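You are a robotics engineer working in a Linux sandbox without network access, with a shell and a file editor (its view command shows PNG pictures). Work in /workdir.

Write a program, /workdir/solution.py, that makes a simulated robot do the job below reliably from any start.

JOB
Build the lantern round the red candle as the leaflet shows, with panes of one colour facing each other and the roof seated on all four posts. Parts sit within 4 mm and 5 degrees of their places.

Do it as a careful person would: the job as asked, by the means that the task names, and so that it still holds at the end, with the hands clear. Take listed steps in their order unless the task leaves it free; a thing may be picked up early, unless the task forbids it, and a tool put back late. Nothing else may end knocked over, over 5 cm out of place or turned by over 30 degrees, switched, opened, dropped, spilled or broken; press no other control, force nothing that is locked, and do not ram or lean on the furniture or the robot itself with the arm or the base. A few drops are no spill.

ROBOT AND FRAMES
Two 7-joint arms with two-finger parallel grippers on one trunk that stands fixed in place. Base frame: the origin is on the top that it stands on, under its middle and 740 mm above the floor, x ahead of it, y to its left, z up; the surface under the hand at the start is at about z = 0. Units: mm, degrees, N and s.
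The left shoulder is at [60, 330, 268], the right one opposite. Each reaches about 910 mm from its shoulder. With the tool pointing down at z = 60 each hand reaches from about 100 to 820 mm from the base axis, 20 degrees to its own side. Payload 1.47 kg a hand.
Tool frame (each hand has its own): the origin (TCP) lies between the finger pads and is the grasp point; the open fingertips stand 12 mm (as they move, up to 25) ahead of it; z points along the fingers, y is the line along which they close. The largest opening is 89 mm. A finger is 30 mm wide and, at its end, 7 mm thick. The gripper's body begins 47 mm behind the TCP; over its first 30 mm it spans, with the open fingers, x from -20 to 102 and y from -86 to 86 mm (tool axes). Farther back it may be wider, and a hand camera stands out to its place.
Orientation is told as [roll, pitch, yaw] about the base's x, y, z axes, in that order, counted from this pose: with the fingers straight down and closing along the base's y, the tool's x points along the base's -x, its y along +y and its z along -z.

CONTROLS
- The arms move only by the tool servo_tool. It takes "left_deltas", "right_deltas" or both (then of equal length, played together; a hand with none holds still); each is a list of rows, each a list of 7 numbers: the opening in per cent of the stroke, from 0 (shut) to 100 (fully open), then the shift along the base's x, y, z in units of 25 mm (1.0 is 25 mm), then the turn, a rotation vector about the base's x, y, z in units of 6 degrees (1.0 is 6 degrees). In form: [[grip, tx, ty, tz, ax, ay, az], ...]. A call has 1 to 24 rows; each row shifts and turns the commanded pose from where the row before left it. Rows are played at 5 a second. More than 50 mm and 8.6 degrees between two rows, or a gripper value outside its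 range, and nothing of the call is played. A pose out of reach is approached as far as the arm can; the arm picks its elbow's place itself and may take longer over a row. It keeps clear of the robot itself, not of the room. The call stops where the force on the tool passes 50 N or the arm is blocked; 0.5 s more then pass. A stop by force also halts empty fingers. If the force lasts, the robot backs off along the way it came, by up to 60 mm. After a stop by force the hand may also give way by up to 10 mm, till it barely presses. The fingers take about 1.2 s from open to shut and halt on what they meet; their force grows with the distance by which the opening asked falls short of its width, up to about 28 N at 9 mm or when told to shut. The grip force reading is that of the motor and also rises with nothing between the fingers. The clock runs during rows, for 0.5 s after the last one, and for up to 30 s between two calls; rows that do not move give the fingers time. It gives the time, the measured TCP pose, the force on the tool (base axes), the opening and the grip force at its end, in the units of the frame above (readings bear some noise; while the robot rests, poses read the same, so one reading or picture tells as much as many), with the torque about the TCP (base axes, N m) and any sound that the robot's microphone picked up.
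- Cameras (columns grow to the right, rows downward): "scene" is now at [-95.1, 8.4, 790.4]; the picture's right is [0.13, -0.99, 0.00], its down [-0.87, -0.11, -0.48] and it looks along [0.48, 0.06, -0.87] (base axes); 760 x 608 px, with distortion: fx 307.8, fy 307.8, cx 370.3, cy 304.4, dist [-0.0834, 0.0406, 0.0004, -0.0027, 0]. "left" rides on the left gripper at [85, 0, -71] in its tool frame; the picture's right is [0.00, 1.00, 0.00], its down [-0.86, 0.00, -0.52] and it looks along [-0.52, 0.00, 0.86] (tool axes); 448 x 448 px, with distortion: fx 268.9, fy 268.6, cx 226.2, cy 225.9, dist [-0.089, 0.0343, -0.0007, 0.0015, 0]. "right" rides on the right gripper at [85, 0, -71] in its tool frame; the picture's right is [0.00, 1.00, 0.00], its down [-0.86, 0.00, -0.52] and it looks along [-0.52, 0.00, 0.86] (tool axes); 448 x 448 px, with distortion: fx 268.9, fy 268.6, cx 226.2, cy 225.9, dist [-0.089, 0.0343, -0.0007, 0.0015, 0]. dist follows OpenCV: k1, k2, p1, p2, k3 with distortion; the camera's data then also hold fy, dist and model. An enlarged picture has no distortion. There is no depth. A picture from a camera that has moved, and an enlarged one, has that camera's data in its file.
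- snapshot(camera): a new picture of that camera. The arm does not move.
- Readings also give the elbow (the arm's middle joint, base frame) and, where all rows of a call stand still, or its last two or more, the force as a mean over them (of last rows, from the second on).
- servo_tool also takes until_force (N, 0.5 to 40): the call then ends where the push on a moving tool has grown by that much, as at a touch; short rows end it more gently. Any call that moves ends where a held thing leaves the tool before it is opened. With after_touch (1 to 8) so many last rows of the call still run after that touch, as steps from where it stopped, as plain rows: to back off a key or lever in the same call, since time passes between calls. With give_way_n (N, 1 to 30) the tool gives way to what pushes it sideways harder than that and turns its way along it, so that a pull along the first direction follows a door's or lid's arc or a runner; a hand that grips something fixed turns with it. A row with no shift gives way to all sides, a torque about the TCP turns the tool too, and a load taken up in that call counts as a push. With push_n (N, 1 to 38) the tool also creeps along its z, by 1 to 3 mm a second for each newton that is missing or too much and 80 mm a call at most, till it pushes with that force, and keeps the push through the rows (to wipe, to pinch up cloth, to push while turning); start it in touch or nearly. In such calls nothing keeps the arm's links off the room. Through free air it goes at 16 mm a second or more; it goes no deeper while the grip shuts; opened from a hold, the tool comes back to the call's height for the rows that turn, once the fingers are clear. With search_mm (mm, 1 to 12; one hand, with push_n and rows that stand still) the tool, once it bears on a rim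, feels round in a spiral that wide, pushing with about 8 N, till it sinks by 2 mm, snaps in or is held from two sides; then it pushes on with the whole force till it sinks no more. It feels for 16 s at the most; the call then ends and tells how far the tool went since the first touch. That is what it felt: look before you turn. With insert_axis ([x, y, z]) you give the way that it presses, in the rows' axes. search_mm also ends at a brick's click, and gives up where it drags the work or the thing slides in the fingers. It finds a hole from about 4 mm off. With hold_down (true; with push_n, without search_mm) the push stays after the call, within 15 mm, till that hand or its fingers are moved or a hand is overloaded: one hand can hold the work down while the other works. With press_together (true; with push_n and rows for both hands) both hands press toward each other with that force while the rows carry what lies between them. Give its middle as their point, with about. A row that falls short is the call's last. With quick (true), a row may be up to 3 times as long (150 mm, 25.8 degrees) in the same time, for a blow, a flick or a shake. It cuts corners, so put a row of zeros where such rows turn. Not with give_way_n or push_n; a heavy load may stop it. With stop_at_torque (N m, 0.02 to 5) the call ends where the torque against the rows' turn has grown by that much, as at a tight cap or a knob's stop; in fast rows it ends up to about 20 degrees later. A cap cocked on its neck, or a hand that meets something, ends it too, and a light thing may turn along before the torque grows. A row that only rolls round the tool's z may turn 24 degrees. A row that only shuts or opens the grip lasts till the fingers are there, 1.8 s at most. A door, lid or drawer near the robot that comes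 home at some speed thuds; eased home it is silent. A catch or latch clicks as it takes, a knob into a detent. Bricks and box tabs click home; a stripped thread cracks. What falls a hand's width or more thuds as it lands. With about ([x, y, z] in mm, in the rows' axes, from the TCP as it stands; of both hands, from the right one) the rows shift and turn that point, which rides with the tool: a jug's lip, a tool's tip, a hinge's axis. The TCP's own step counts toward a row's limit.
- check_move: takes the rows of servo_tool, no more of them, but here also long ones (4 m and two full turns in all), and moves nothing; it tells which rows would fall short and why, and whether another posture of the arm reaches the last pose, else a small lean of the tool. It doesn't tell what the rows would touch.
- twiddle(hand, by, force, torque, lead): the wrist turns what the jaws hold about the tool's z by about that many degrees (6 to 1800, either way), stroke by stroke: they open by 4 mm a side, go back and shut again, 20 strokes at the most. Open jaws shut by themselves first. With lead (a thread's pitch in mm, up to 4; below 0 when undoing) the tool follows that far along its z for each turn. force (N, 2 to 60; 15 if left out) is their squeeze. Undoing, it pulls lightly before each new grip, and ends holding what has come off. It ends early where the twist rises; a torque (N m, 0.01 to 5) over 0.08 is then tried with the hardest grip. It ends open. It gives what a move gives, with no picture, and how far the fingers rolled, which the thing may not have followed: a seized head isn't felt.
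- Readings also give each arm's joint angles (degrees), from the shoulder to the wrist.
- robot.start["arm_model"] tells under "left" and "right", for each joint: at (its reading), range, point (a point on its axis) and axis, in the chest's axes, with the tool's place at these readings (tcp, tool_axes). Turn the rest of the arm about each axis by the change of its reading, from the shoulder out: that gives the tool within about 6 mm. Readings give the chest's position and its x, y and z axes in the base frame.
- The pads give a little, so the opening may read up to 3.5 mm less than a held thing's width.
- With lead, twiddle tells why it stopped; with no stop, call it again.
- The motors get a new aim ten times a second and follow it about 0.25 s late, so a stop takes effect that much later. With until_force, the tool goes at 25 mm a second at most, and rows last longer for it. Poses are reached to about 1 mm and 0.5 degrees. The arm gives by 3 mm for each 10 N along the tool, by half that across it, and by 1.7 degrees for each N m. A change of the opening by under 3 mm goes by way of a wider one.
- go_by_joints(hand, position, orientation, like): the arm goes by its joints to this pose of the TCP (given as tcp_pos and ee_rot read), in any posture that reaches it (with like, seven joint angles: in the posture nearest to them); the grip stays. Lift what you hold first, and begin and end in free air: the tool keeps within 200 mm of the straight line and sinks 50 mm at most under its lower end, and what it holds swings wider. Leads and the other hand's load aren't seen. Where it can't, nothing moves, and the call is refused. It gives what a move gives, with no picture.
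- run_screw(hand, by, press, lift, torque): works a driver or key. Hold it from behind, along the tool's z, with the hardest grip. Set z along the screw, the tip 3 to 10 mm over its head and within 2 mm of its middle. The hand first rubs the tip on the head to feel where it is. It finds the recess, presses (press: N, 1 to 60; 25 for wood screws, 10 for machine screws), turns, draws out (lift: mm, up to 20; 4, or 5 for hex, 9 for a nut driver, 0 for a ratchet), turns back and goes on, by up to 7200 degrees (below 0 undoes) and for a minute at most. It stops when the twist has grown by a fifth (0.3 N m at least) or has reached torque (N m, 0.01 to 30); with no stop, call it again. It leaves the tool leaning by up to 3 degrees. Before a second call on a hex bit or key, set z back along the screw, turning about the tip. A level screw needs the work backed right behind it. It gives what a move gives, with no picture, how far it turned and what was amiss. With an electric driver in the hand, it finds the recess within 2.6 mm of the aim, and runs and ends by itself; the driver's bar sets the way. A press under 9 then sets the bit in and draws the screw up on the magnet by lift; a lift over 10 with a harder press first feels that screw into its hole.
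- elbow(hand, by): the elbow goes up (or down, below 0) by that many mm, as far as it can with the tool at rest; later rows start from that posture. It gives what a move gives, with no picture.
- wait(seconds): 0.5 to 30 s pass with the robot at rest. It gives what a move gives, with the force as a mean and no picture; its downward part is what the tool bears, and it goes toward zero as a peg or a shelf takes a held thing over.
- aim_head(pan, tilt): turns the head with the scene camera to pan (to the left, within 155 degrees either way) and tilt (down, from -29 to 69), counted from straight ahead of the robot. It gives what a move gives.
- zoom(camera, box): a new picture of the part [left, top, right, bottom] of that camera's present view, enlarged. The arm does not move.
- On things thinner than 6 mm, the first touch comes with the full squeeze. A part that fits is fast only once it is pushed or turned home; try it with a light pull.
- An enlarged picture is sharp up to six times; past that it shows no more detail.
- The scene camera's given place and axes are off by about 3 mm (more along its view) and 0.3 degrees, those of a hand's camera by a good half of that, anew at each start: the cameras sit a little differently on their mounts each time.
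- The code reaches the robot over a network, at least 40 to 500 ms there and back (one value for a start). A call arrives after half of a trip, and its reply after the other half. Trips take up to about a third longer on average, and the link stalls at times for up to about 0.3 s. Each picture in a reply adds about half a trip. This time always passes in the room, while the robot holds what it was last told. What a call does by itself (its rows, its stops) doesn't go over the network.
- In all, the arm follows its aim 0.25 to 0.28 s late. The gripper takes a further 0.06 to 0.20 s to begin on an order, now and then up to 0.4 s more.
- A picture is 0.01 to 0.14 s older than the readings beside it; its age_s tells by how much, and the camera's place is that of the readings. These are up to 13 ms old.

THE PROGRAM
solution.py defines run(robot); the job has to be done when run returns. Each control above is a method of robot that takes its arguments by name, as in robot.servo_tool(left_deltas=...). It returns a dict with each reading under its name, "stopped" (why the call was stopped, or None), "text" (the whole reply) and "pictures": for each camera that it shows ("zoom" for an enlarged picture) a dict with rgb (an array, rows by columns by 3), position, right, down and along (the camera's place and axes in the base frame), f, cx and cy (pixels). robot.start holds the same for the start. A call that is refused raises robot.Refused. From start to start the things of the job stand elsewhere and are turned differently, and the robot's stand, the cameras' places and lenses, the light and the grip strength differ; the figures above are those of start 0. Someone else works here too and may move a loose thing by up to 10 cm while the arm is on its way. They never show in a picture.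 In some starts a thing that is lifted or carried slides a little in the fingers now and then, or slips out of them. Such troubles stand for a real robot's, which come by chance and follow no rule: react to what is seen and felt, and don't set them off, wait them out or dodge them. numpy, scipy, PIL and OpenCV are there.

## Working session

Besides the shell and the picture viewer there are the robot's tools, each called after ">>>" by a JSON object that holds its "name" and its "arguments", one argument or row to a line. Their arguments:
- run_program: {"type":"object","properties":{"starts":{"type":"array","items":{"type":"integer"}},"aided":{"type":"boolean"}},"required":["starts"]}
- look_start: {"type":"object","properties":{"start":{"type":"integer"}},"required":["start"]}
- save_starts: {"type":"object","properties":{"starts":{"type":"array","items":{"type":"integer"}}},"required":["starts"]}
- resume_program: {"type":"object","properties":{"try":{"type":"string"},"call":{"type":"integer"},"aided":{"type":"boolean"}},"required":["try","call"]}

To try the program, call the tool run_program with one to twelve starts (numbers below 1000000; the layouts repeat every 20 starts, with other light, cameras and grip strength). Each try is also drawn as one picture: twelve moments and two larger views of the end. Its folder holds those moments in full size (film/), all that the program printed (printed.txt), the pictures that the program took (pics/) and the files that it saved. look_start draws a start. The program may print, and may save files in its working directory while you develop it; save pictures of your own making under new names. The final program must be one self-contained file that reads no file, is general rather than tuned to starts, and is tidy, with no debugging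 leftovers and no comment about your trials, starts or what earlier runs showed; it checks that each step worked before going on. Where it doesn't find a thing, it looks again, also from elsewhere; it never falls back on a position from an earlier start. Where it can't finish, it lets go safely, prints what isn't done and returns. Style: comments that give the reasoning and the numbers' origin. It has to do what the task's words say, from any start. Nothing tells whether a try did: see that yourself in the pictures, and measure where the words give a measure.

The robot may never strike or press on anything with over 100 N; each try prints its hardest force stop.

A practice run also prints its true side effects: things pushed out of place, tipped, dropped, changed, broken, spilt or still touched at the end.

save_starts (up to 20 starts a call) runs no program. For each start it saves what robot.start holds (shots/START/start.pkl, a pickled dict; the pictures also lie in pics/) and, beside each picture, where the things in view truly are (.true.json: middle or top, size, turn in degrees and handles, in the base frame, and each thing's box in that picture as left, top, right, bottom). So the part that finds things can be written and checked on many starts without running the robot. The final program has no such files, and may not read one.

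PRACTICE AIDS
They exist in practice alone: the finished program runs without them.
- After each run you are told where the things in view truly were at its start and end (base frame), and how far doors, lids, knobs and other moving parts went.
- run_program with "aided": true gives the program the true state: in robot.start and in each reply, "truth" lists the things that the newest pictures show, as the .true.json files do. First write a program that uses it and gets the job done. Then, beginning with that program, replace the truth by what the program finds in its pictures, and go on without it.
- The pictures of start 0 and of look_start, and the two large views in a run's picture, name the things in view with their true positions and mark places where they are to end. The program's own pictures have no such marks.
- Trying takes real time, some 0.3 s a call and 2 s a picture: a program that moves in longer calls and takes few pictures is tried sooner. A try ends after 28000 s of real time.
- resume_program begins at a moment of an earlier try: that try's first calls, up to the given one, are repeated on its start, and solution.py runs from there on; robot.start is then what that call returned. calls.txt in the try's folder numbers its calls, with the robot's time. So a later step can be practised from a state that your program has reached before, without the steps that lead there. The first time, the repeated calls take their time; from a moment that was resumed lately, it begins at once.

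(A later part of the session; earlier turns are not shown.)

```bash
        targets, spots = self.targets(shape), self.free_spots(shape)
        sources = [source]
        if shape in RACKS and tilt_of(source) > 10:        # either end of these may be the top
            sources.append(source @ pose(-LENGTH[shape] * Z) @ turn(X, 180))

        def to_lantern(arm, grip):
            return [(0, T @ grip.hand) for _, T in targets
                    if arm.calibrated and tilt_of(grip.hand) < 35]

        def to_partner(arm, grip):
            return [(300 * (not arm.partner.calibrated), meeting(arm))]

        def to_table(arm, grip):
            return [(cost, T @ pose(yaw=yaw) @ grip.hand)
                    for cost, T in spots for yaw in (0, 120, 240)]

        for grips, onward in ((TOP_GRIPS, to_lantern), (SIDE_GRIPS, to_partner),
                              (TOP_GRIPS, to_table)):
            ways = []
            for arm, T, grip in itertools.product(self.arms, sources, grips.get(shape, [])):
                picks = self.stops_at(arm, T @ grip.hand, grip.opening, obstacles)
                hover = T @ grip.hand @ pose(80 * Z)
                if not picks or self.crowding(hover, grip.opening, obstacles) == np.inf:
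                    continue
                height = CLEAR + norm(apply(inv(grip.hand), -LENGTH[shape] * Z))
                drops = [(extra + cost, stop) for extra, hand in onward(arm, grip)
                         for cost, stop in self.stops_at(arm, hand, grip.opening, obstacles)]
                ways += [Way(a + b + 0.15 * abs(drop.yaw - pick.yaw) + 25 * (arm not in self.busy),
                             arm, [(pick, self.cruise(arm)), (drop, height)], (T, grip))
                         for (a, pick), (b, drop) in itertools.product(picks, drops)]
            way, _ = self.choose(ways)
            if way:
                return way
        raise Trouble(f"no arm can take the {NAMES[shape]} from where it is")

    def grasp(self, arm, shape, source, grip, stop, height, sight):
        """Grips the part at `source`, coming along the fingers. `sight` looks at it from where the
        hand is, and betters a guess of its pose."""
        def hand_at(back):
            return nearest_alike(part, source, shape.period) @ grip.hand @ pose(back * Z)

        part = source
        stops = arm.route((Stop(hand_at(85), stop.yaw), height))
        if stops is None:
            raise Trouble(f"the {arm.side} arm finds no way to the {NAMES[shape]}")
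        arm.opening = grip.opening
        self.go(arm, stops)
        part = sight(arm, part)
        arm.move(hand_at(48), stride=15)
        part = sight(arm, part)
        if grip.opening - grip.width < 10:
            arm.move(hand_at(14), stride=SLOW)
            arm.shift_to(at(hand_at(9)), stride=2)
        if arm.feel_to(at(hand_at(7)), force=4, stride=4):
            raise Trouble(f"the fingers met something on the way to the {NAMES[shape]}")
        arm.feel_to(at(hand_at(0)), force=3, stride=2)
        if shape not in RACKS:
            part = sight(arm, part)
        arm.grip(0)
        if not max(grip.width - 3.5, 1.2) < arm.width < grip.width + 1.5:
            width = arm.width
            arm.grip(grip.opening)
            raise Trouble(f"the fingers closed to {width} mm, not on the {NAMES[shape]}")
        arm.shape, arm.held_width, arm.free_width = shape, arm.width, grip.opening
        arm.hold = squared(shape, inv(arm.pose) @ part)

    def take(self, shape, source, sight):
        way = self.plan(shape, source)
        self.grasp(way.arm, shape, *way.note, *way.legs[0], sight)
        self.where.pop(shape, None)
        if RACKS.get(shape) in self.where:
            self.stock[shape] = [slot for slot in self.stock[shape]
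                                 if apart(self.in_rack(shape, slot), source) > 12]
        way.arm.shift_to(at(way.arm.pose) + Z * 32, stride=5)

    def sight_loose(self, arm, shape, guess, blockers):
        """A close look at a part in any pose. A post's grooves are read if its top shows."""
        if shape is POST and guess[:3, 2] @ arm.pose[:3, 2] > 0.8:
            seen = self.sight_post(arm, guess, 2, blockers)
        else:
            found = fit(shape, guess, [arm.look(around(shape, guess, 10))],
                        (1.5, 1.5, 1.5, 0.7, 0.7, 0.7), blockers)
            seen = found.pose if found.support > 0.4 else None
        if seen is None:
            raise Moved(shape)
        return seen

    def fetch_loose(self, shape):
        source = self.locate(shape)
        if shape not in RACKS and stands(shape, source):
            self.take(shape, source, lambda arm, _: self.refresh(arm, shape, 5))
        else:
            blockers = [box for other, T in self.things(but=source) if other is not PANE
                        for box in other.placed(T, -0.5)]
            self.take(shape, source, lambda arm, T: self.sight_loose(arm, shape, T, blockers))

    def fetch_post(self):
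        """Takes a post from its block. False if there is none."""
        self.locate(POST_RACK)
        for slot in sorted(range(4), key=lambda slot: slot not in self.stock[POST]):
            arm = self.watch(self.in_rack(POST, slot), 260, 45)
            self.refresh(arm, POST_RACK, 5)
            source = self.sight_post(arm, self.in_rack(POST, slot), 2)
            if source is not None:
                break
        else:
            return False

        def sight(arm, _):
            seen = self.sight_post(arm, source, 2.5)
            if seen is None or abs(wrap(yaw_of(seen) - yaw_of(source))) > 20:
                raise Moved(POST_RACK)
            return upright(seen)

        self.take(POST, upright(source), sight)
        return True

    def fetch_pane(self):
        """Takes a pane of the colour that is due from its block. False if there is none."""
        rack = self.locate(PANE_RACK)
        arm = self.watch(rack, 200, 15, yaws=yaw_of(rack) + np.array([-90, 90]))
        self.refresh(arm, PANE_RACK, 5)
        colours = self.read_panes(arm)
        self.stock[PANE] = list(colours)
        slot = next((slot for slot in colours if colours[slot] == self.next_colour()), None)
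        if slot is not None:
            self.take(PANE, self.in_rack(PANE, slot),
                      lambda arm, _: self.refresh(arm, PANE_RACK) @ SLOTS[PANE][slot])
        return slot is not None

    def fetch(self, shape):
        """Takes the next part, from wherever it is."""
        if shape in self.lost and self.find_stray(shape, self.lost.pop(shape)):
            self.stale.discard(shape)
        if shape in self.where or shape not in RACKS:
            self.fetch_loose(shape)
        elif not (self.fetch_post() if shape is POST else self.fetch_pane()):
            raise Trouble(f"no fitting {NAMES[shape]} to be made out in its block")

    # -- passing on

    def carry(self, arm, targets):
        """Carries the held part over one of the targets (cost, pose, note) that the arm can reach.
        Gives its note, or None."""
        obstacles = self.obstacles()
        way, stops = self.choose([
            Way(extra + cost + 0.15 * abs(stop.yaw - arm.yaw), arm, [(stop, self.cruise(arm))], note)
            for extra, T, note in targets
            for cost, stop in self.stops_at(arm, T @ inv(arm.hold), arm.free_width, obstacles)])
        if way is None:
            return None
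        self.go(arm, stops[:-1] if stops[-1].pose[2, 3] < self.cruise(arm) else stops)
        return way.note

    def hand_over(self, giver):
        """The other hand takes a part that is held from the side by its top."""
        taker, shape = giver.partner, giver.shape
        if not self.carry(giver, [(0, meeting(giver) @ giver.hold, True)]):
            raise Trouble(f"the {giver.side} arm can't offer the {NAMES[shape]}")
        self.check_hold(giver)
        part = giver.part()
        way, _ = self.choose([Way(taker.strain(stop, taker.yaw), taker, [(stop, 460)], grip)
                              for grip in TOP_GRIPS[shape] if tilt_of(grip.hand) < 1
                              for stop in taker.windings(part @ grip.hand)], together=True)
        if way is None:
            raise Trouble(f"the {taker.side} arm can't take the {NAMES[shape]} over")
        self.grasp(taker, shape, part, way.note, *way.legs[0],
                   lambda arm, T: self.sight_loose(arm, shape, T, []))
        self.let_go(giver)
        self.park(giver)

    def stow(self, arm):
        """Puts the held part on a free spot of the table. One that can't stand there is lowered
        aslant till it touches, and then lies."""
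        shape = arm.shape
        lies = shape is PANE or tilt_of(arm.hold) > 60
        attitude = arm.hold if tilt_of(arm.hold) > 60 else turn(X, 45 * lies)
        rests = [(cost, pose(at(T), yaw) @ step(np.r_[0, 0, 0, unstep(attitude)[3:]]))
                 for cost, T in self.free_spots(shape) for yaw in range(0, 360, 30)]
        rests = [(cost, shifted(T, Z * (8 * lies - shape.corners(T)[:, 2].min()))) for cost, T in rests]
        rest = self.carry(arm, [(cost, T, T) for cost, T in rests])
        if rest is None:
            raise Trouble(f"the {arm.side} arm finds no place for the {NAMES[shape]}")
        arm.move(shifted(rest, 35 * Z) @ inv(arm.hold))
        self.check_hold(arm)
        self.align(arm, shifted(rest, 22 * Z))
        self.lower(arm)
        if lies:
            self.lost[shape] = at(rest)
        else:
            self.where[shape] = standing(shape, arm.part())
        self.let_go(arm)

    def lower(self, arm):
        """Straight down, till the held part rests on something."""
        arm.feel_to(at(arm.pose) - Z * (arm.lowest() + 15), force=2.5, stride=1.7)

    def let_go(self, arm):
        arm.grip(arm.free_width)
        arm.draw_back(55)

    # -- putting in

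    def feel_rim(self, arm, place):
        """Touches the rim beside its place with the held part, and stops just over the place. The
        camera looks along the part and can't tell well how far it has slid; the touch can."""
        rim, aside, _ = ENTRIES[arm.shape]
        over = at_height(nearest_alike(place, arm.part(), arm.shape.period), rim + LENGTH[arm.shape])
        arm.move(shifted(over, place[:3, :3] @ aside + 28 * Z) @ inv(arm.hold))
        if not arm.feel_to(at(arm.pose) - 40 * Z, force=2.5, stride=1.7):
            raise Trouble(f"the {NAMES[arm.shape]} met nothing where it should have")
        arm.hold = inv(arm.pose) @ shifted(arm.part(), Z * (rim - arm.lowest()))
        across = (at(place) - arm.tip()) * [1, 1, 0]
        arm.move(shifted(arm.pose, 7 * Z), shifted(arm.pose, across + 7 * Z), stride=SLOW)

    def check_hold(self, arm, felt=False):
        """Measures how the part sits in the fingers now. Gives the pictures."""
        shape, part = arm.shape, arm.part()
        end = -LENGTH[shape]
        spots = {POST: [([-22, -18, 12], [22, 18, -35]), ([-25, -25, end + 35], [25, 25, end - 15])],
                 PANE: [([-52, -9, 6], [52, 9, -25]), ([-50, -9, end + 30], [-32, 9, end - 12])]}
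        facing = nearest_alike(part, arm.pose, 90)
        views = [arm.look(apply(facing, Box.between(*spot).corners()))
                 for spot in spots.get(shape, []) if felt] or [arm.look(around(shape, part, 10))]
        # A part can slide and swing between the pads, but hardly across them. Its height may be
        # known by touch, unless it is wide and touched with one corner.
        axes = abs(arm.hold[:3, :3].T)
        spread = np.r_[axes @ [1.5, 0.8, 1.0], axes @ [0.5, 1.5, {ROOF: 3, CANDLE: 0}.get(shape, 0.3)]]
        if felt and shape in (CANDLE, POST):
            spread[2] = 0.1
        best = Fit(part, 0.3, 0, None)
        for angle, along in itertools.product((0, -4, 4, -8, 8), (0, -4, 4)):
            found = fit(shape, arm.pose @ step([along, 0, 0, 0, angle, 0]) @ arm.hold, views, spread)
            if found.support > best.support + 0.05:
                best = found
            if best.support > 0.65:
                break
        arm.hold = inv(arm.pose) @ best.pose
        return views

    def align(self, arm, goal):
        """Turns the hand till the part is turned as `goal`, and there."""
        for _ in range(4):
            if norm(unstep(inv(arm.part()) @ goal)[3:]) < 0.4:
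                break
            arm.move(goal @ inv(arm.hold), stride=SLOW)

    def enter(self, arm, tip, hole, doubt, forces=(2.5, 8), depth=4.0):
        """Gets the point `tip` of the held part `depth` mm into the hole at the pose `hole`. The
        arm scatters as much as the fit has play. A firmer push gets a near miss over the edge;
        else the part is lifted and tried again, where the misses so far point to."""
        search = Search(ENTRIES[arm.shape].play, doubt)

        def hand_for(offset, z):
            return at(arm.pose) + apply(hole, [*offset, z]) - apply(arm.part(), tip)

        for _ in range(round(5 * doubt)):
            offset = search.best()
            arm.shift_to(hand_for(offset, 2.5), stride=3)
            for force in forces:
                arm.feel_to(hand_for(offset, -depth - 0.3 * force), force=force, stride=1)
                reached = apply(inv(hole) @ arm.part(), tip)
                if reached[2] < 1 - depth:
                    return True
                if reached[2] > 2:
                    return False
            search.missed(reached[:2])
            arm.shift_to(arm.aim + Z * 3, stride=3)
        return False

    def thread(self, arm, key, doubt):
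        """Starts the candle, a post or the roof into its place. Gives that place, or None."""
        shape, goal = arm.shape, self.place(key)
        if shape is ROOF:
            middle = np.mean([at(self.placed[POST, corner]) for corner in range(4)], 0)
            goal = goal @ pose(middle * [1, 1, 0])
        goal = nearest_alike(goal, arm.part(), shape.period)
        hole = at_height(goal, ENTRIES[shape].rim)
        self.align(arm, shifted(hole, Z * (LENGTH[shape] + 7)))
        return goal if self.enter(arm, -LENGTH[shape] * Z, hole, doubt) else None

    def thread_pane(self, arm, key, doubt):
        """Gets both lower corners of the held pane into their grooves. It is held aslant, so that
        one corner enters first; that post then gives way, which makes room for the other. Gives
        the pose at which to let go: lower down, a pane that is held a millimetre off would lever
        its posts apart."""
        ends = [apply(self.measure_post(arm, key[1]), GROOVE_FLOOR * X),
                apply(self.measure_post(arm, key[1] + 1), GROOVE_FLOOR * Y)]
        if (ends[1] - ends[0]) @ arm.part()[:3, 0] < 0:
            ends.reverse()
        along = ends[1] - ends[0]
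        yaw = np.degrees(np.arctan2(along[1], along[0]))
        holes = [pose([*end[:2], POST_TOP], yaw) @ pose(x * X) for end, x in zip(ends, (1.6, -1.8))]
        tips = [np.array([x * PANE_WIDTH / 2, 0, -PANE_HEIGHT]) for x in (-1, 1)]
        self.align(arm, holes[0] @ pose(7 * Z) @ turn(Y, -5) @ pose(-tips[0]))
        # A firm push on one corner would twist the pane in the fingers.
        if not all(self.enter(arm, tip, hole, doubt, forces=(1.8,)) for tip, hole in zip(tips, holes)):
            return None
        goal = pose((ends[0] + ends[1]) / 2, yaw)
        self.align(arm, at_height(goal, POST_TOP - 12 + PANE_HEIGHT))
        return at_height(goal, FOOT_TOP + 23 + PANE_HEIGHT)

    def set_down(self, arm, goal):
        """Lowers a part that has entered its place to the goal. False if it sticks."""
        def hand_for(z):
            return at(arm.pose) + apply(goal, Z * (z - LENGTH[arm.shape])) - arm.tip()

        for force in (4, 7, 10):
            if arm.pose[2, 3] > hand_for(12)[2]:
                arm.feel_to(hand_for(8), force=force + 1, stride=4)
            arm.feel_to(hand_for(-2 - 0.3 * force), force=force, stride=1)
            high = arm.pose[2, 3] - hand_for(0)[2]
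            if high < 2:
                return True
            arm.shift_to(hand_for(high + 2), stride=2)
        return False

    def pat(self, arm, place):
        """Presses a pane home with the shut fingertips. True if they meet it where they should."""
        arm.grip(0)
        for force in (2.5, 8):
            tip = apply(arm.pose, -tip_length(0) * Z)
            goal = at(arm.pose) + [*(at(place) - tip)[:2], place[2, 3] - arm.lowest()]
            if force < 5:
                arm.shift_to(goal + 28 * Z, stride=SLOW)
            arm.feel_to(goal - 5 * Z, force=force, stride=1.5)
            high = arm.lowest() - place[2, 3]
            if high < 2:
                break
        arm.shift_to(arm.aim + 20 * Z, stride=SLOW)
        arm.opening = 60
        arm.shift_to(arm.aim + 55 * Z)
        return abs(high) < 2.5

    def is_seated(self, arm, key):
        """Checks a part that has been let go in its place."""
        shape, place = key[0], self.place(key)
        if shape is PANE:
            return self.pat(arm, place) and all(
                apart(self.measure_post(arm, key[1] + i), self.place((POST, (key[1] + i) % 4))) < 2.5
                for i in (0, 1))
        blockers = self.built(but=key) + FOOT.placed(self.foot, -0.5)
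        found = fit(shape, place, [arm.look(around(shape, place, 8))],
                    (1, 1, 1, 0.5, 0.5, shape is not CANDLE), blockers)
        if shape is POST:
            seen = self.sight_post(arm, found.pose, 1)
            if seen is not None and abs(yaw_of(inv(place) @ seen)) > 20:
                return False
        return found.support > 0.5 and norm(at(found.pose) - at(place)) < 3.5

    def install(self, arm, key):
        """Puts the part that the hand holds over its place into the lantern."""
        shape = arm.shape
        self.refresh(arm, FOOT)
        for doubt in (1, 1.3, 1.8, 2.4):
            self.feel_rim(arm, self.place(key))
            self.refresh(arm, FOOT, 2, self.check_hold(arm, felt=True))
            goal = (self.thread_pane if shape is PANE else self.thread)(arm, key, doubt)
            if goal is not None and self.set_down(arm, goal):
                break
            arm.shift_to(at(arm.pose) + Z * (ENTRIES[shape].rim + 20 - arm.lowest()), stride=SLOW)
        else:
            raise Trouble(f"the {NAMES[shape]} doesn't go into its place")
        self.let_go(arm)
        self.lost[shape] = at(self.place(key))
        if not self.is_seated(arm, key):
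            raise Trouble(f"the {NAMES[shape]} doesn't sit as it should")
        del self.lost[shape]
        if shape is PANE:
            self.colours[key] = self.next_colour()
        self.placed[key] = PLACES[key]

    def pass_on(self, arm):
        """Takes the held part a step on: into the lantern if this hand can, else toward a hand
        or a grip that can."""
        if tilt_of(arm.hold) > 60:
            return self.hand_over(arm)
        self.locate(FOOT)
        direct = arm.calibrated and tilt_of(arm.hold) < 40
        key = self.carry(arm, [(0, T, key) for key, T in self.targets(arm.shape) if direct])
        return self.install(arm, key) if key else self.stow(arm)

    # -- the whole job

    def survey(self):
        self.locate(FOOT)
        kit = (POST_RACK, PANE_RACK, CANDLE, ROOF)
        for shape in kit:
            if shape not in self.where:
                self.recognise(shape, self.overview, self.scene)
        for shape in kit:
            self.locate(shape)
        for arm in self.arms[::-1]:
            if not arm.calibrated:
                self.calibrate(arm)
        if not any(arm.calibrated for arm in self.arms):
            raise Trouble("no hand can get a good look at the foot")
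        self.surveyed = True

    def inspect(self):
        """Measures the four posts, for the roof has to meet them all."""
        arm = self.watch(self.locate(FOOT), 270, 10, yaws=yaw_of(self.foot) + np.arange(0, 360, 90))
        self.refresh(arm, FOOT)
        for corner in range(4):
            self.measure_post(arm, corner)

    def holder(self):
        return next((arm for arm in self.arms if arm.shape), None)

    def advance(self):
        """Does the next step."""
        if not self.surveyed:
            self.survey()
        elif self.holder():
            self.pass_on(self.holder())
        else:
            if self.next_part() is ROOF and ROOF not in self.lost:
                self.inspect()
            self.fetch(self.next_part())

    def back_off(self):
        """Out of whatever the hands are in: back along the fingers, and up."""
        for arm in sorted(self.busy, key=lambda arm: bool(arm.shape)):
            if not arm.shape and tilt_of(arm.pose) > 5:
                arm.draw_back(50)
            if arm.pose[2, 3] < self.cruise(arm):
                arm.shift_to(at(at_height(arm.pose, self.cruise(arm))), stride=10)

    def attempt(self, action, *arguments):
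        """Runs a step; what goes wrong in it is noted for the next. True if nothing did."""
        try:
            action(*arguments)
            return True
        except (Trouble, self.robot.Refused) as trouble:
            print(f"Trouble: {trouble}.")
            if isinstance(trouble, Slipped):
                self.lost[trouble.shape] = trouble.place
            elif isinstance(trouble, Moved):
                shape = trouble.shape
                if shape in LENGTH and shape in self.where and \
                        (shape in RACKS or not stands(shape, self.where[shape])):
                    self.lost[shape] = at(self.where.pop(shape))
                else:
                    self.stale.add(shape)
            return False

    def build(self):
        # A part takes two steps, or some six if it has to be picked up again and handed over.
        steps = most = 0
        while self.next_part() and steps < 16:
            if not self.attempt(self.advance):
                self.attempt(self.back_off)
            steps = 0 if len(self.placed) > most else steps + 1
            most = max(most, len(self.placed))

    def finish(self):
        """Leaves the hands empty and out of the way, and tells what isn't done."""
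        if self.holder() and not self.attempt(self.stow, self.holder()) and self.holder():
            self.attempt(self.lower, self.holder())
            self.attempt(self.let_go, self.holder())
        self.attempt(self.back_off)
        for arm in list(self.busy):
            self.attempt(self.park, arm)
        missing = [NAMES[key[0]] for key in PLACES if key not in self.placed]
        print("Not in place: " + ", ".join(missing) + "." if missing else "The lantern is built.")


def run(robot):
    builder = Builder(robot)
    try:
        builder.build()
    finally:
        builder.finish()
E
cat > /tmp/e5.py <<'E'
import sys; sys.path.insert(0,'/workdir/dev')
from ed import *
sub('A','''        self.held_width = 0.0
''','''        self.held_width = 0.0              # the opening that reads on it
        self.free_width = STROKE           # and one that lets it go
''')
between('H',"for _n in ('fetch_loose'","_wrap(Builder, 'enter'","for _n in ('fetch_loose','fetch_post','fetch_pane','install','inspect','back_off','stow','hand_over','find_stray','park'): _wrap(Builder, _n)\n")
between('H',"_wrap(Builder, 'plan'","_wrap(Builder, 'read_panes'","""_wrap(Builder, 'plan', lambda s, r, *a, **k: _log('  plan', r.arm.side, 'cost %.0f' % r.cost, [(at(l[0].pose).round(), round(l[0].yaw), 'tilt %.0f' % tilt_of(l[0].pose)) for l in r.legs]))
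_wrap(Builder, 'is_seated', lambda s, r, *a, **k: _log('  seated', r))
_ft = Arm.feel_to
def _feel(s, position, *a, **k):
    r = _ft(s, position, *a, **k)
    if _sys._getframe(1).f_code.co_name in ('pat', 'lower', 'grasp'): _log('  feel', _sys._getframe(1).f_code.co_name, r, 'lowest %.2f' % s.lowest(), 'off', at(s.pose) - position, 'F', s.force)
    return r
Arm.feel_to = _feel
""")
E
python3 /tmp/e5.py && dev/build.sh dev
```

```text
1886 solution.py
```

>>> {"name": "run_program", "arguments": {
  "starts": [4,17,19,14,7,1]
}}

```text
start 4: the program ran to its end; ended at 826 s after 699 calls; force stops 0; side effects: none; picture: runs/018_start4/film.png
truly, at the start (base frame, mm): lantern foot middle [403.0, -181.0, 12.0], turned -95.0 degrees; pillar candle middle [142.0, -218.0, 40.0], turned -9.0 degrees; grooved post middle [369.0, 185.0, 83.0], turned 76.0 degrees; grooved post middle [356.0, 132.0, 83.0], turned 166.0 degrees; grooved post middle [343.0, 78.0, 83.0], turned -14.0 degrees; grooved post middle [330.0, 25.0, 83.0], turned 166.0 degrees; amber pane middle [408.0, -356.0, 68.0], turned -4.0 degrees; frosted pane middle [404.0, -400.0, 68.0], turned -4.0 degrees; amber pane middle [398.0, -487.0, 68.0], turned -4.0 degrees; frosted pane middle [401.0, -440.0, 68.0], turned -4.0 degrees; leaflet middle [614.0, -184.0, 133.0], turned -92.0 degrees; post block middle [350.0, 105.0, 15.0], turned -104.0 degrees; pane block middle [403.0, -420.0, 15.0], turned -94.0 degrees; wooden lid middle [638.0, 220.0, 79.0], turned -96.0 degrees; candle middle [638.0, 220.0, 40.0], turned -96.0 degrees; wooden lid middle [663.0, 315.0, 79.0], turned -82.0 degrees
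truly, at the end (base frame, mm): lantern foot middle [403.0, -181.0, 12.0], turned -95.0 degrees; pillar candle middle [403.0, -180.0, 56.0], turned -10.0 degrees; grooved post middle [447.0, -233.0, 83.0], turned 85.0 degrees; grooved post middle [360.0, -129.0, 83.0], turned -94.0 degrees; grooved post middle [351.0, -225.0, 83.0], turned -5.0 degrees; grooved post middle [456.0, -137.0, 83.0], turned 175.0 degrees; amber pane middle [407.0, -133.0, 84.0], turned -5.0 degrees; frosted pane middle [356.0, -178.0, 84.0], turned 85.0 degrees; amber pane middle [399.0, -229.0, 84.0], turned -5.0 degrees; lantern roof middle [404.0, -182.0, 181.0], turned 85.0 degrees; pane block middle [403.0, -420.0, 15.0], turned -94.0 degrees
Trouble: the candle isn't where it was.
Trouble: the candle isn't where it was.
Trouble: the candle isn't where it was.
The lantern is built.
[699   826] END

start 17: the program ran to its end; ended at 605 s after 492 calls; force stops 0; side effects: none; picture: runs/018_start17/film.png
truly, at the start (base frame, mm): lantern foot middle [81.0, 148.0, 12.0], turned 156.0 degrees; pillar candle middle [238.0, -108.0, 40.0], turned -97.0 degrees; grooved post middle [244.0, 152.0, 83.0], turned 123.0 degrees; grooved post middle [274.0, 106.0, 83.0], turned -147.0 degrees; grooved post middle [304.0, 60.0, 83.0], turned 33.0 degrees; grooved post middle [335.0, 14.0, 83.0], turned -147.0 degrees; amber pane middle [361.0, -119.0, 68.0], turned 23.0 degrees; frosted pane middle [379.0, -160.0, 68.0], turned 23.0 degrees; amber pane middle [413.0, -240.0, 68.0], turned 23.0 degrees; frosted pane middle [395.0, -197.0, 68.0], turned 23.0 degrees; lantern roof middle [279.0, -397.0, 33.0], turned -162.0 degrees; pane block middle [387.0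, -178.0, 15.0], turned -67.0 degrees; leaflet middle [587.0, -50.0, 133.0], turned -90.0 degrees; post block middle [289.0, 83.0, 15.0], turned -57.0 degrees; wooden lid middle [588.0, 370.0, 79.0], turned -96.0 degrees
truly, at the end (base frame, mm): lantern foot middle [81.0, 148.0, 12.0], turned 156.0 degrees; pillar candle middle [82.0, 147.0, 56.0], turned -29.0 degrees; grooved post middle [57.0, 211.0, 83.0], turned -114.0 degrees; grooved post middle [18.0, 123.0, 83.0], turned -24.0 degrees; grooved post middle [144.0, 172.0, 83.0], turned 156.0 degrees; grooved post middle [106.0, 85.0, 83.0], turned 66.0 degrees; amber pane middle [61.0, 104.0, 84.0], turned -24.0 degrees; frosted pane middle [379.0, -160.0, 68.0], turned 23.0 degrees; amber pane middle [211.0, -83.0, 2.0], turned 1.0 degrees; frosted pane middle [395.0, -197.0, 68.0], turned 23.0 degrees; lantern roof middle [279.0, -397.0, 33.0], turned -162.0 degrees; wooden lid middle [588.0, 370.0, 79.0], turned -96.0 degrees; wooden lid middle [613.0, 465.0, 79.0], turned -82.0 degrees; candle middle [588.0, 370.0, 40.0], turned -96.0 degrees
Trouble: no fitting pane to be made out in its block.
Trouble: no fitting pane to be made out in its block.
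Trouble: no fitting pane to be made out in its block.
Not in place: pane, pane, pane, roof.
[492   605] END

start 19: the program ran to its end; ended at 101 s after 472 calls; force stops 0; side effects: none; picture: runs/018_start19/film.png
truly, at the start (base frame, mm): lantern foot middle [224.0, 42.0, 12.0], turned 18.0 degrees; pillar candle middle [-65.0, 79.0, 40.0], turned 78.0 degrees; grooved post middle [197.0, 345.0, 83.0], turned 96.0 degrees; grooved post middle [203.0, 290.0, 83.0], turned -174.0 degrees; grooved post middle [208.0, 235.0, 83.0], turned 6.0 degrees; grooved post middle [214.0, 180.0, 83.0], turned -174.0 degrees; amber pane middle [251.0, -204.0, 68.0], turned 0.0 degrees; frosted pane middle [251.0, -248.0, 68.0], turned 0.0 degrees; amber pane middle [252.0, -336.0, 68.0], turned 0.0 degrees; frosted pane middle [251.0, -289.0, 68.0], turned 0.0 degrees; lantern roof middle [24.0, -168.0, 33.0], turned -141.0 degrees; leaflet middle [431.0, 22.0, 133.0], turned -89.0 degrees; pane block middle [251.0, -269.0, 15.0], turned -90.0 degrees; post block middle [206.0, 263.0, 15.0], turned -84.0 degrees; wooden lid middle [438.0, 420.0, 79.0], turned -96.0 degrees; candle middle [438.0, 420.0, 40.0], turned -96.0 degrees
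truly, at the end (base frame, mm): lantern foot middle [224.0, 42.0, 12.0], turned 18.0 degrees; pillar candle middle [-65.0, 79.0, 40.0], turned 78.0 degrees; grooved post middle [197.0, 345.0, 83.0], turned 96.0 degrees; grooved post middle [203.0, 290.0, 83.0], turned -174.0 degrees; grooved post middle [208.0, 235.0, 83.0], turned 6.0 degrees; grooved post middle [214.0, 180.0, 83.0], turned -174.0 degrees; amber pane middle [251.0, -204.0, 68.0], turned 0.0 degrees; frosted pane middle [251.0, -248.0, 68.0], turned 0.0 degrees; amber pane middle [252.0, -336.0, 68.0], turned 0.0 degrees; frosted pane middle [251.0, -289.0, 68.0], turned 0.0 degrees; lantern roof middle [24.0, -168.0, 33.0], turned -141.0 degrees; wooden lid middle [438.0, 420.0, 79.0], turned -96.0 degrees; wooden lid middle [463.0, 515.0, 79.0], turned -82.0 degrees; candle middle [438.0, 420.0, 40.0], turned -96.0 degrees; candle middle [463.0, 515.0, 40.0], turned -82.0 degrees; pane block middle [251.0, -269.0, 15.0], turned -90.0 degrees
Trouble: the right arm finds no way to the candle.
Trouble: the right arm finds no way to the candle.
Trouble: the right arm finds no way to the candle.
Not in place: candle, post, post, post, post, pane, pane, pane, pane, roof.
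[472    54] END

start 14: the program ran to its end; ended at 664 s after 420 calls; force stops 0; side effects: none; picture: runs/018_start14/film.png
truly, at the start (base frame, mm): lantern foot middle [163.0, 2.0, 12.0], turned -157.0 degrees; pillar candle middle [401.0, 13.0, 40.0], turned 124.0 degrees; grooved post middle [310.0, 354.0, 83.0], turned 112.0 degrees; grooved post middle [330.0, 303.0, 83.0], turned -158.0 degrees; grooved post middle [350.0, 252.0, 83.0], turned 22.0 degrees; grooved post middle [370.0, 201.0, 83.0], turned -158.0 degrees; amber pane middle [419.0, -187.0, 68.0], turned 1.0 degrees; frosted pane middle [419.0, -231.0, 68.0], turned 1.0 degrees; amber pane middle [420.0, -319.0, 68.0], turned 1.0 degrees; frosted pane middle [420.0, -271.0, 68.0], turned 1.0 degrees; lantern roof middle [242.0, -211.0, 33.0], turned -69.0 degrees; pane block middle [419.0, -251.0, 15.0], turned -89.0 degrees; leaflet middle [587.0, 0.0, 133.0], turned -90.0 degrees; post block middle [340.0, 277.0, 15.0], turned -68.0 degrees; wooden lid middle [588.0, 420.0, 79.0], turned -96.0 degrees
truly, at the end (base frame, mm): lantern foot middle [163.0, 2.0, 12.0], turned -157.0 degrees; pillar candle middle [163.0, 2.0, 56.0], turned 110.0 degrees; grooved post middle [100.0, 27.0, 83.0], turned -66.0 degrees; grooved post middle [227.0, -23.0, 83.0], turned 114.0 degrees; grooved post middle [139.0, -62.0, 83.0], turned 24.0 degrees; grooved post middle [188.0, 65.0, 83.0], turned -156.0 degrees; amber pane middle [144.0, 46.0, 84.0], turned 23.0 degrees; frosted pane middle [119.0, -17.0, 84.0], turned 114.0 degrees; amber pane middle [183.0, -42.0, 84.0], turned 23.0 degrees; frosted pane middle [208.0, 20.0, 84.0], turned 114.0 degrees; lantern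 roof middle [163.0, 3.0, 181.0], turned -66.0 degrees; wooden lid middle [588.0, 420.0, 79.0], turned -96.0 degrees; post block middle [340.0, 277.0, 15.0], turned -68.0 degrees; wooden lid middle [613.0, 515.0, 79.0], turned -82.0 degrees; pane block middle [419.0, -250.0, 15.0], turned -89.0 degrees; candle middle [588.0, 420.0, 40.0], turned -96.0 degrees
The lantern is built.
[420   664] END

start 7: the program ran to its end; ended at 594 s after 425 calls; force stops 0; side effects: none; picture: runs/018_start7/film.png
truly, at the start (base frame, mm): lantern foot middle [220.0, 72.0, 12.0], turned 35.0 degrees; pillar candle middle [205.0, 274.0, 40.0], turned -90.0 degrees; grooved post middle [308.0, 376.0, 83.0], turned 116.0 degrees; grooved post middle [332.0, 327.0, 83.0], turned -154.0 degrees; grooved post middle [355.0, 277.0, 83.0], turned 26.0 degrees; grooved post middle [379.0, 227.0, 83.0], turned -154.0 degrees; amber pane middle [336.0, -116.0, 68.0], turned -12.0 degrees; frosted pane middle [327.0, -159.0, 68.0], turned -12.0 degrees; amber pane middle [308.0, -245.0, 68.0], turned -12.0 degrees; frosted pane middle [318.0, -199.0, 68.0], turned -12.0 degrees; lantern roof middle [147.0, -194.0, 33.0], turned -174.0 degrees; leaflet middle [537.0, 50.0, 133.0], turned -90.0 degrees; pane block middle [323.0, -179.0, 15.0], turned -102.0 degrees; post block middle [344.0, 302.0, 15.0], turned -64.0 degrees; wooden lid middle [538.0, 470.0, 79.0], turned -96.0 degrees; candle middle [538.0, 470.0, 40.0], turned -96.0 degrees
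truly, at the end (base frame, mm): lantern foot middle [220.0, 72.0, 12.0], turned 35.0 degrees; pillar candle middle [220.0, 71.0, 56.0], turned -83.0 degrees; grooved post middle [153.0, 84.0, 83.0], turned -55.0 degrees; grooved post middle [286.0, 60.0, 83.0], turned 125.0 degrees; grooved post middle [207.0, 5.0, 83.0], turned 35.0 degrees; grooved post middle [231.0, 139.0, 83.0], turned -145.0 degrees; amber pane middle [180.0, 45.0, 84.0], turned -55.0 degrees; frosted pane middle [192.0, 112.0, 84.0], turned 35.0 degrees; lantern roof middle [220.0, 72.0, 181.0], turned -145.0 degrees; wooden lid middle [538.0, 470.0, 79.0], turned -96.0 degrees; post block middle [344.0, 302.0, 15.0], turned -64.0 degrees; wooden lid middle [563.0, 565.0, 79.0], turned -82.0 degrees; candle middle [538.0, 470.0, 40.0], turned -96.0 degrees; candle middle [563.0, 565.0, 40.0], turned -82.0 degrees
The lantern is built.
[425   594] END

start 1: the program ran to its end; ended at 591 s after 420 calls; force stops 0; side effects: none; picture: runs/018_start1/film.png
truly, at the start (base frame, mm): lantern foot middle [238.0, -70.0, 12.0], turned -34.0 degrees; pillar candle middle [258.0, 91.0, 40.0], turned 104.0 degrees; grooved post middle [416.0, 308.0, 83.0], turned 95.0 degrees; grooved post middle [421.0, 254.0, 83.0], turned -175.0 degrees; grooved post middle [426.0, 199.0, 83.0], turned 5.0 degrees; grooved post middle [431.0, 144.0, 83.0], turned -175.0 degrees; amber pane middle [430.0, -264.0, 68.0], turned 5.0 degrees; frosted pane middle [434.0, -308.0, 68.0], turned 5.0 degrees; amber pane middle [442.0, -396.0, 68.0], turned 5.0 degrees; frosted pane middle [438.0, -348.0, 68.0], turned 5.0 degrees; lantern roof middle [213.0, -287.0, 33.0], turned 56.0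 degrees; pane block middle [436.0, -328.0, 15.0], turned -85.0 degrees; post block middle [424.0, 226.0, 15.0], turned -85.0 degrees; leaflet middle [623.0, -19.0, 133.0], turned -93.0 degrees; wooden lid middle [638.0, 370.0, 79.0], turned -96.0 degrees
truly, at the end (base frame, mm): lantern foot middle [238.0, -70.0, 12.0], turned -34.0 degrees; pillar candle middle [238.0, -70.0, 56.0], turned 103.0 degrees; grooved post middle [251.0, -136.0, 83.0], turned 56.0 degrees; grooved post middle [224.0, -3.0, 83.0], turned -124.0 degrees; grooved post middle [171.0, -83.0, 83.0], turned -34.0 degrees; grooved post middle [304.0, -57.0, 83.0], turned 146.0 degrees; amber pane middle [210.0, -109.0, 84.0], turned -34.0 degrees; frosted pane middle [278.0, -96.0, 84.0], turned 56.0 degrees; amber pane middle [263.0, -30.0, 84.0], turned -34.0 degrees; frosted pane middle [198.0, -42.0, 84.0], turned 56.0 degrees; lantern roof middle [238.0, -69.0, 181.0], turned 56.0 degrees; pane block middle [436.0, -325.0, 15.0], turned -85.0 degrees; wooden lid middle [638.0, 370.0, 79.0], turned -96.0 degrees; post block middle [423.0, 226.0, 15.0], turned -85.0 degrees
The lantern is built.
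[420   591] END
```

```bash
cd /workdir; grep -v "fit calibrate\|chk" runs/018_start4/log.txt | head -64 | cut -c1-190; echo; grep -v "fit calibrate" runs/018_start19/log.txt | awk '/fetch_loose/{n++} n==1' | cut -c1-170 | tail -22
```

```text
[  0     0] >> park
[  2     2] >> park
[  6     7]   fit recognise foot s0.93 n344 d [-3.92  0.7   5.05  0.2  -0.11 -0.43] at [ 401.2 -179.5    5.1] -4.9
[  7     7]   fit recognise post block s0.97 n192 d [-2.77  4.19  5.23 -0.33 -0.25  0.85] at [348.5 106.8   5.2] 76.4
[  8     7]   fit recognise pane block s0.93 n70 d [ 1.07  3.2  -1.6  -0.05 -0.04 -2.92] at [ 405.3 -421.2   -1.6] 85.6
[  9     7]   fit recognise pane block s0.51 n192 d [-3.62  2.02 -3.23 -0.17  0.16 -0.83] at [367.3  82.6  -3.2] 76.2
[ 10     7]   fit recognise pane block s0.23 n192 d [ 2.35  0.46 -0.64 -0.03  0.17 -1.38] at [714.4 293.1  -0.6] 74.1
[ 11     7]   fit recognise candle s0.91 n106 d [-2.64  2.01  1.21  0.29  0.03 -0.44] at [ 141.  -217.3   71.2] 5.6
[ 12     7]   fit recognise roof s0.13 n253 d [-1.99  3.59 -5.03 -0.01  0.01 -1.53] at [ 597.1 -360.7   60. ] 66.0
[ 14     7]   fit recognise pane block s0.96 n70 d [ 2.    2.76 -0.71 -0.09 -0.06  0.05] at [ 404.7 -420.7   -0.7] 85.6
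[ 15     7]   fit recognise pane block s0.52 n192 d [-3.75  2.6  -2.01 -0.2   0.11 -0.81] at [366.7  82.6  -2. ] 76.2
[ 16     7]   fit recognise pane block s0.20 n192 d [ 1.27  1.36 -0.71 -0.07  0.03 -0.44] at [712.5 290.1  -0.7] 75.1
[ 19    19]   fit recognise pane block s0.98 n140 d [ 0.53  2.08 -0.35 -0.07 -0.06  0.05] at [ 402.  -421.7   -0.4] 85.6
[ 21    19]   fit recognise roof s0.11 n289 d [-8.01  1.65 -0.6   0.01  0.12  2.11] at [ 588.4 -381.3   64.4] 72.1
[ 24    24]   fit recognise roof s0.13 n289 d [-7.85  1.87  0.18 -0.12  0.16  2.13] at [ 588.2 -381.1   65.2] 72.1
[ 27    26]   fit recognise roof s0.14 n289 d [-4.23  1.52 -2.18  0.06  0.04  9.34] at [ 595.9 -367.2   62.8] 74.8
[ 30    29]   fit recognise roof s0.22 n289 d [-2.66  1.89 -1.77 -0.02  0.06  5.51] at [ 591.9 -372.    63.2] 74.0
[ 31    29]   fit recognise roof s0.25 n289 d [-6.22 -4.79 -8.21 -0.16  0.54 -5.49] at [ 596.  -357.2   56.8] -3.0
[ 41    36]   fit recognise roof s0.15 n282 d [-9.65  1.89 -7.35  0.07 -0.16 -0.59] at [ 597.6 -365.8   57.6] 18.4
[ 45    38]   fit recognise roof s0.26 n94 d [ -3.66  -1.12   2.94  -0.04   0.05 -11.18] at [ 613.6 -371.1   67.9] 52.8
[ 46    38]   fit recognise roof s0.22 n119 d [ 1.12  1.93 -3.29  0.    0.01  2.95] at [ 609.6 -384.6   61.7] 87.4
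[ 52    46] >> park
[ 58    50]   fit recognise roof s0.95 n197 d [ 2.35  2.28 -1.71  0.02  0.02  2.03] at [ 163.7 -482.6   63.3] 37.5
[ 78    72] CAL 6 [-1.72  0.26  1.24 -0.12 -0.04  0.22] [ 402.34 -180.66    0.  ] -4.88 misfit 2.0
[ 78    72] >> park
[ 99    94] CAL 6 [-0.69  0.71 -2.87 -0.04  0.3  -0.05] [ 402.78 -181.01    0.  ] -4.88 misfit 1.9
[ 99    94] >> fetch_loose
[136    94] >> park
[140   107]   plan right cost 147 [(array([ 147., -213.,   60.]), -144, 'tilt 30'), (array([ 409., -178.,   76.]), -155, 'tilt 30')]
[143   112]   fit refresh candle s0.93 n106 d [-0.32 -0.5  -0.   -0.    0.   -0.01] at [ 140.7 -217.8   70. ] 5.6
[145   113]   fit refresh candle s0.88 n105 d [ 0.12  0.15  0.    0.    0.   -1.8 ] at [ 140.8 -217.7   70. ] 3.7
[146   116]   feel grasp False lowest 45.49 off [ 0.57 -0.37  1.01] F [ 0.  -0.2  0.2]
[147   118]   feel grasp False lowest 37.89 off [ 0.21 -0.92 -0.52] F [0.2 0.5 0.3]
[148   118]   fit refresh candle s0.26 n105 d [-0.11 -0.15  0.   -0.    0.   -2.41] at [ 140.7 -217.8   70. ] 1.3
Trouble: the candle isn't where it was.
[148   118] >> back_off
[150   123] >> fetch_loose
[150   123] >> park
[154   126]   fit recognise candle s0.91 n107 d [-3.28  0.16  2.11  0.17 -0.03 -0.22] at [ 140.2 -217.8   72.1] 5.8
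[163   126]   plan right cost 146 [(array([ 146., -214.,   60.]), -146, 'tilt 30'), (array([ 409., -178.,   76.]), -155, 'tilt 30')]
[166   132]   fit refresh candle s0.93 n106 d [ 0.63 -0.01 -0.    0.    0.   -0.63] at [ 140.8 -217.8   70. ] 3.1
[168   134]   fit refresh candle s0.90 n105 d [-0.25 -0.19  0.   -0.   -0.   -0.95] at [ 140.6 -218.    70. ] 2.2
[169   137]   feel grasp False lowest 46.07 off [ 0.84 -0.94  1.31] F [ 0.9 -0.2 -1.2]
[170   138]   feel grasp False lowest 38.72 off [0.14 0.93 0.08] F [0.  0.3 0. ]
[171   138]   fit refresh candle s0.21 n105 d [-0.04  0.14  0.    0.    0.   -2.57] at [ 140.5 -217.8   70. ] -0.4
Trouble: the candle isn't where it was.
[171   138] >> back_off
[173   143] >> fetch_loose
[173   143] >> park
[177   146]   fit recognise candle s0.92 n107 d [-3.29  0.29  2.27  0.15 -0.04 -0.06] at [ 140.1 -217.7   72.3] 5.9
[186   146]   plan right cost 146 [(array([ 146., -214.,   60.]), -148, 'tilt 30'), (array([ 409., -178.,   76.]), -155, 'tilt 30')]
[189   152]   fit refresh candle s0.94 n106 d [ 0.76 -0.13 -0.    0.    0.   -2.28] at [ 140.9 -217.8   70. ] -0.3
[191   154]   fit refresh candle s0.87 n105 d [-0.41  0.08  0.    0.    0.   -0.94] at [ 140.5 -217.8   70. ] -1.3
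[192   157]   feel grasp False lowest 43.97 off [-0.31  0.94 -0.79] F [ 0.3 -0.1  0.5]
[193   158]   feel grasp False lowest 39.03 off [ 0.66 -0.02  0.28] F [-0.4  0.7  0.2]
[194   158]   fit refresh candle s0.24 n105 d [ 0.07 -0.03  0.   -0.    0.    2.6 ] at [ 140.5 -217.8   70. ] 1.3
Trouble: the candle isn't where it was.
[194   158] >> back_off
[196   163] >> fetch_loose
[196   163] >> park
[200   166]   fit recognise candle s0.92 n107 d [-3.32  0.12  2.15  0.16 -0.03 -0.14] at [ 140.2 -217.8   72.2] 5.9
[209   166]   plan right cost 146 [(array([ 146., -214.,   60.]), -151, 'tilt 30'), (array([ 409., -178.,   76.]), -155, 'tilt 30')]
[212   172]   fit refresh candle s0.93 n106 d [ 0.5  -0.06 -0.    0.    0.   -1.45] at [ 140.7 -217.9   70. ] -2.6
[214   174]   fit refresh candle s0.88 n105 d [-0.19  0.36  0.   -0.    0.   -1.36] at [ 140.5 -217.5   70. ] -3.9

[ 58    54]   chk right : row 4, 5, 6 (row 4: the arm would meet the robot's body; short by 33.0 mm and 3.0 degrees; another posture of the arm reaches the last pose)
[ 60    54]   chk right : row 4, 5, 6, 7 (row 4: the arm would meet the other arm; short by 126.0 mm and 15.0 degrees; another posture of the arm reaches the last pose
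[ 61    54]   chk right : row 4, 5, 6, 7, 8 (row 4: the arm would meet the robot's body; short by 33.0 mm and 3.0 degrees; another posture of the arm reaches the last 
[ 62    54]   chk right : row 7, 8 (row 7: the arm would meet the robot's body; short by 40.0 mm and 5.0 degrees; another posture of the arm reaches the last pose)
[ 63    54]   chk right : row 4, 5, 6, 7, 8 (row 4: the arm would meet the robot's body; short by 5.0 mm and 0.0 degrees; another posture of the arm reaches the last p
[ 64    54]   chk right : row 4, 5 (row 4: the arm would meet the other arm; short by 126.0 mm and 15.0 degrees; another posture of the arm reaches the last pose)
[ 65    54]   chk right : row 4, 5, 6 (row 4: the arm would meet the robot's body; short by 33.0 mm and 3.0 degrees; another posture of the arm reaches the last pose)
[ 67    54]   chk right : row 4, 5, 6, 7, 8, 9 (row 4: the arm would meet the other arm; short by 126.0 mm and 15.0 degrees; another posture of the arm reaches the las
[ 68    54]   chk right : row 4, 5, 6, 7, 8, 9, 10 (row 4: the arm would meet the robot's body; short by 33.0 mm and 3.0 degrees; another posture of the arm reaches th
[ 69    54]   chk right : row 7, 8, 9, 10 (row 7: the arm would meet the robot's body; short by 69.0 mm and 18.0 degrees; another posture of the arm reaches the last p
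[ 70    54]   chk right : row 4, 5, 6, 7, 8, 9, 10, 11 (row 4: the arm would meet the robot's body; short by 5.0 mm and 0.0 degrees; another posture of the arm reaches
[ 71    54]   chk right : row 4, 5 (row 4: the arm would meet the other arm; short by 126.0 mm and 15.0 degrees; another posture of the arm reaches the last pose)
[ 72    54]   chk right : row 4, 5, 6 (row 4: the arm would meet the robot's body; short by 33.0 mm and 3.0 degrees; another posture of the arm reaches the last pose)
[ 74    54]   chk right : row 4, 5, 6, 7 (row 4: the arm would meet the other arm; short by 126.0 mm and 15.0 degrees; another posture of the arm reaches the last pose
[ 75    54]   chk right : row 4, 5, 6, 7, 8 (row 4: the arm would meet the robot's body; short by 33.0 mm and 3.0 degrees; another posture of the arm reaches the last 
[ 76    54]   plan right cost 101 [(array([-68.,  84.,  62.]), -84, 'tilt 15'), (array([228.,  41.,  78.]), -192, 'tilt 15')]
[ 77    54]   chk right : row 4, 5, 6 (row 4: the arm would meet the other arm; short by 22.0 mm and 3.0 degrees; another posture of the arm reaches the last pose)
[ 78    54]   chk right : row 4, 5, 6 (row 4: the arm would meet the robot's body; short by 35.0 mm and 3.0 degrees; another posture of the arm reaches the last pose)
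[ 79    54]   chk right : row 5, 6 (row 5: the arm would meet the other arm; short by 93.0 mm and 11.0 degrees; another posture of the arm reaches the last pose)
[ 80    54]   chk right : row 4, 5, 6 (row 4: the arm would meet the robot's body; short by 19.0 mm and 2.0 degrees; another posture of the arm reaches the last pose)
Trouble: the right arm finds no way to the candle.
[ 80    54] >> back_off
```

```bash
cd /workdir; grep -h "plan\|SLIP\|SOUND\|STOP\|CAL" runs/018_start17/log.txt | cut -c1-200; grep -h "feel pat" runs/018_*/log.txt | awk '{print $(NF-11),$(NF-10),$(NF-9),$(NF-8),$(NF-7)}' | head -0; grep -h "feel pat" runs/018_*/log.txt | sed 's/.*feel pat//; s/off.*//' | tr '\n' ' '; grep -c miss runs/018_*/log.txt
```

```text
[ 70    56] CAL 6 [ 0.3  -0.3  -2.8   0.08 -0.06  0.13] [ 81.91 148.     0.  ] 66.15 misfit 2.2
[ 71    56]   plan left cost 99 [(array([ 236., -109.,   62.]), 59, 'tilt 15'), (array([ 84., 145.,  78.]), 126, 'tilt 15')]
[ 86    80]   plan left cost 129 [(array([ 235., -108.,   62.]), 29, 'tilt 15'), (array([ 84., 145.,  78.]), 126, 'tilt 15')]
[101   104]   plan left cost 125 [(array([ 236., -109.,   62.]), 58, 'tilt 15'), (array([ 84., 145.,  78.]), 126, 'tilt 15')]
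[116   129]   plan left cost 125 [(array([ 236., -109.,   62.]), 57, 'tilt 15'), (array([ 84., 145.,  78.]), 126, 'tilt 15')]
[131   153]   plan left cost 125 [(array([ 236., -110.,   62.]), 58, 'tilt 15'), (array([ 84., 145.,  78.]), 126, 'tilt 15')]
[164   205]   plan left cost 22 [(array([335.,  14., 142.]), 124, 'tilt 0'), (array([106.,  85., 142.]), -24, 'tilt 0')]
[195   252]   plan left cost 97 [(array([305.,  60., 142.]), 124, 'tilt 0'), (array([145., 173., 142.]), 246, 'tilt 0')]
[226   300]   plan left cost 142 [(array([275., 106., 142.]), 124, 'tilt 0'), (array([ 18., 123., 142.]), 246, 'tilt 0')]
[268   351]   plan left cost 625 [(array([242., 155., 141.]), 304, 'tilt 15'), (array([ 56., 208., 142.]), 66, 'tilt 15')]
[344   416]   plan right cost 383 [(array([ 415., -239.,  122.]), -157, 'tilt 0'), (array([210., -60., 114.]), -120, 'tilt 0')]
[369   468]   plan left cost 342 [(array([ 362., -119.,  122.]), 203, 'tilt 0'), (array([ 63., 104., 138.]), 156, 'tilt 0')]
 True lowest 143.17   True lowest 143.34   True lowest 143.23   True lowest 143.39   True lowest 143.37   True lowest 143.40   True lowest 143.19   True lowest 143.25   True lowest 143.11   True lowest 143.20   True lowest 143.27   True lowest 143.27   True lowest 143.27   True lowest 143.27   True lowest 143.27   True lowest 143.30   True lowest 143.17  runs/018_start1/log.txt:1
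runs/018_start14/log.txt:1
runs/018_start17/log.txt:0
runs/018_start19/log.txt:0
runs/018_start4/log.txt:14
runs/018_start7/log.txt:0
```

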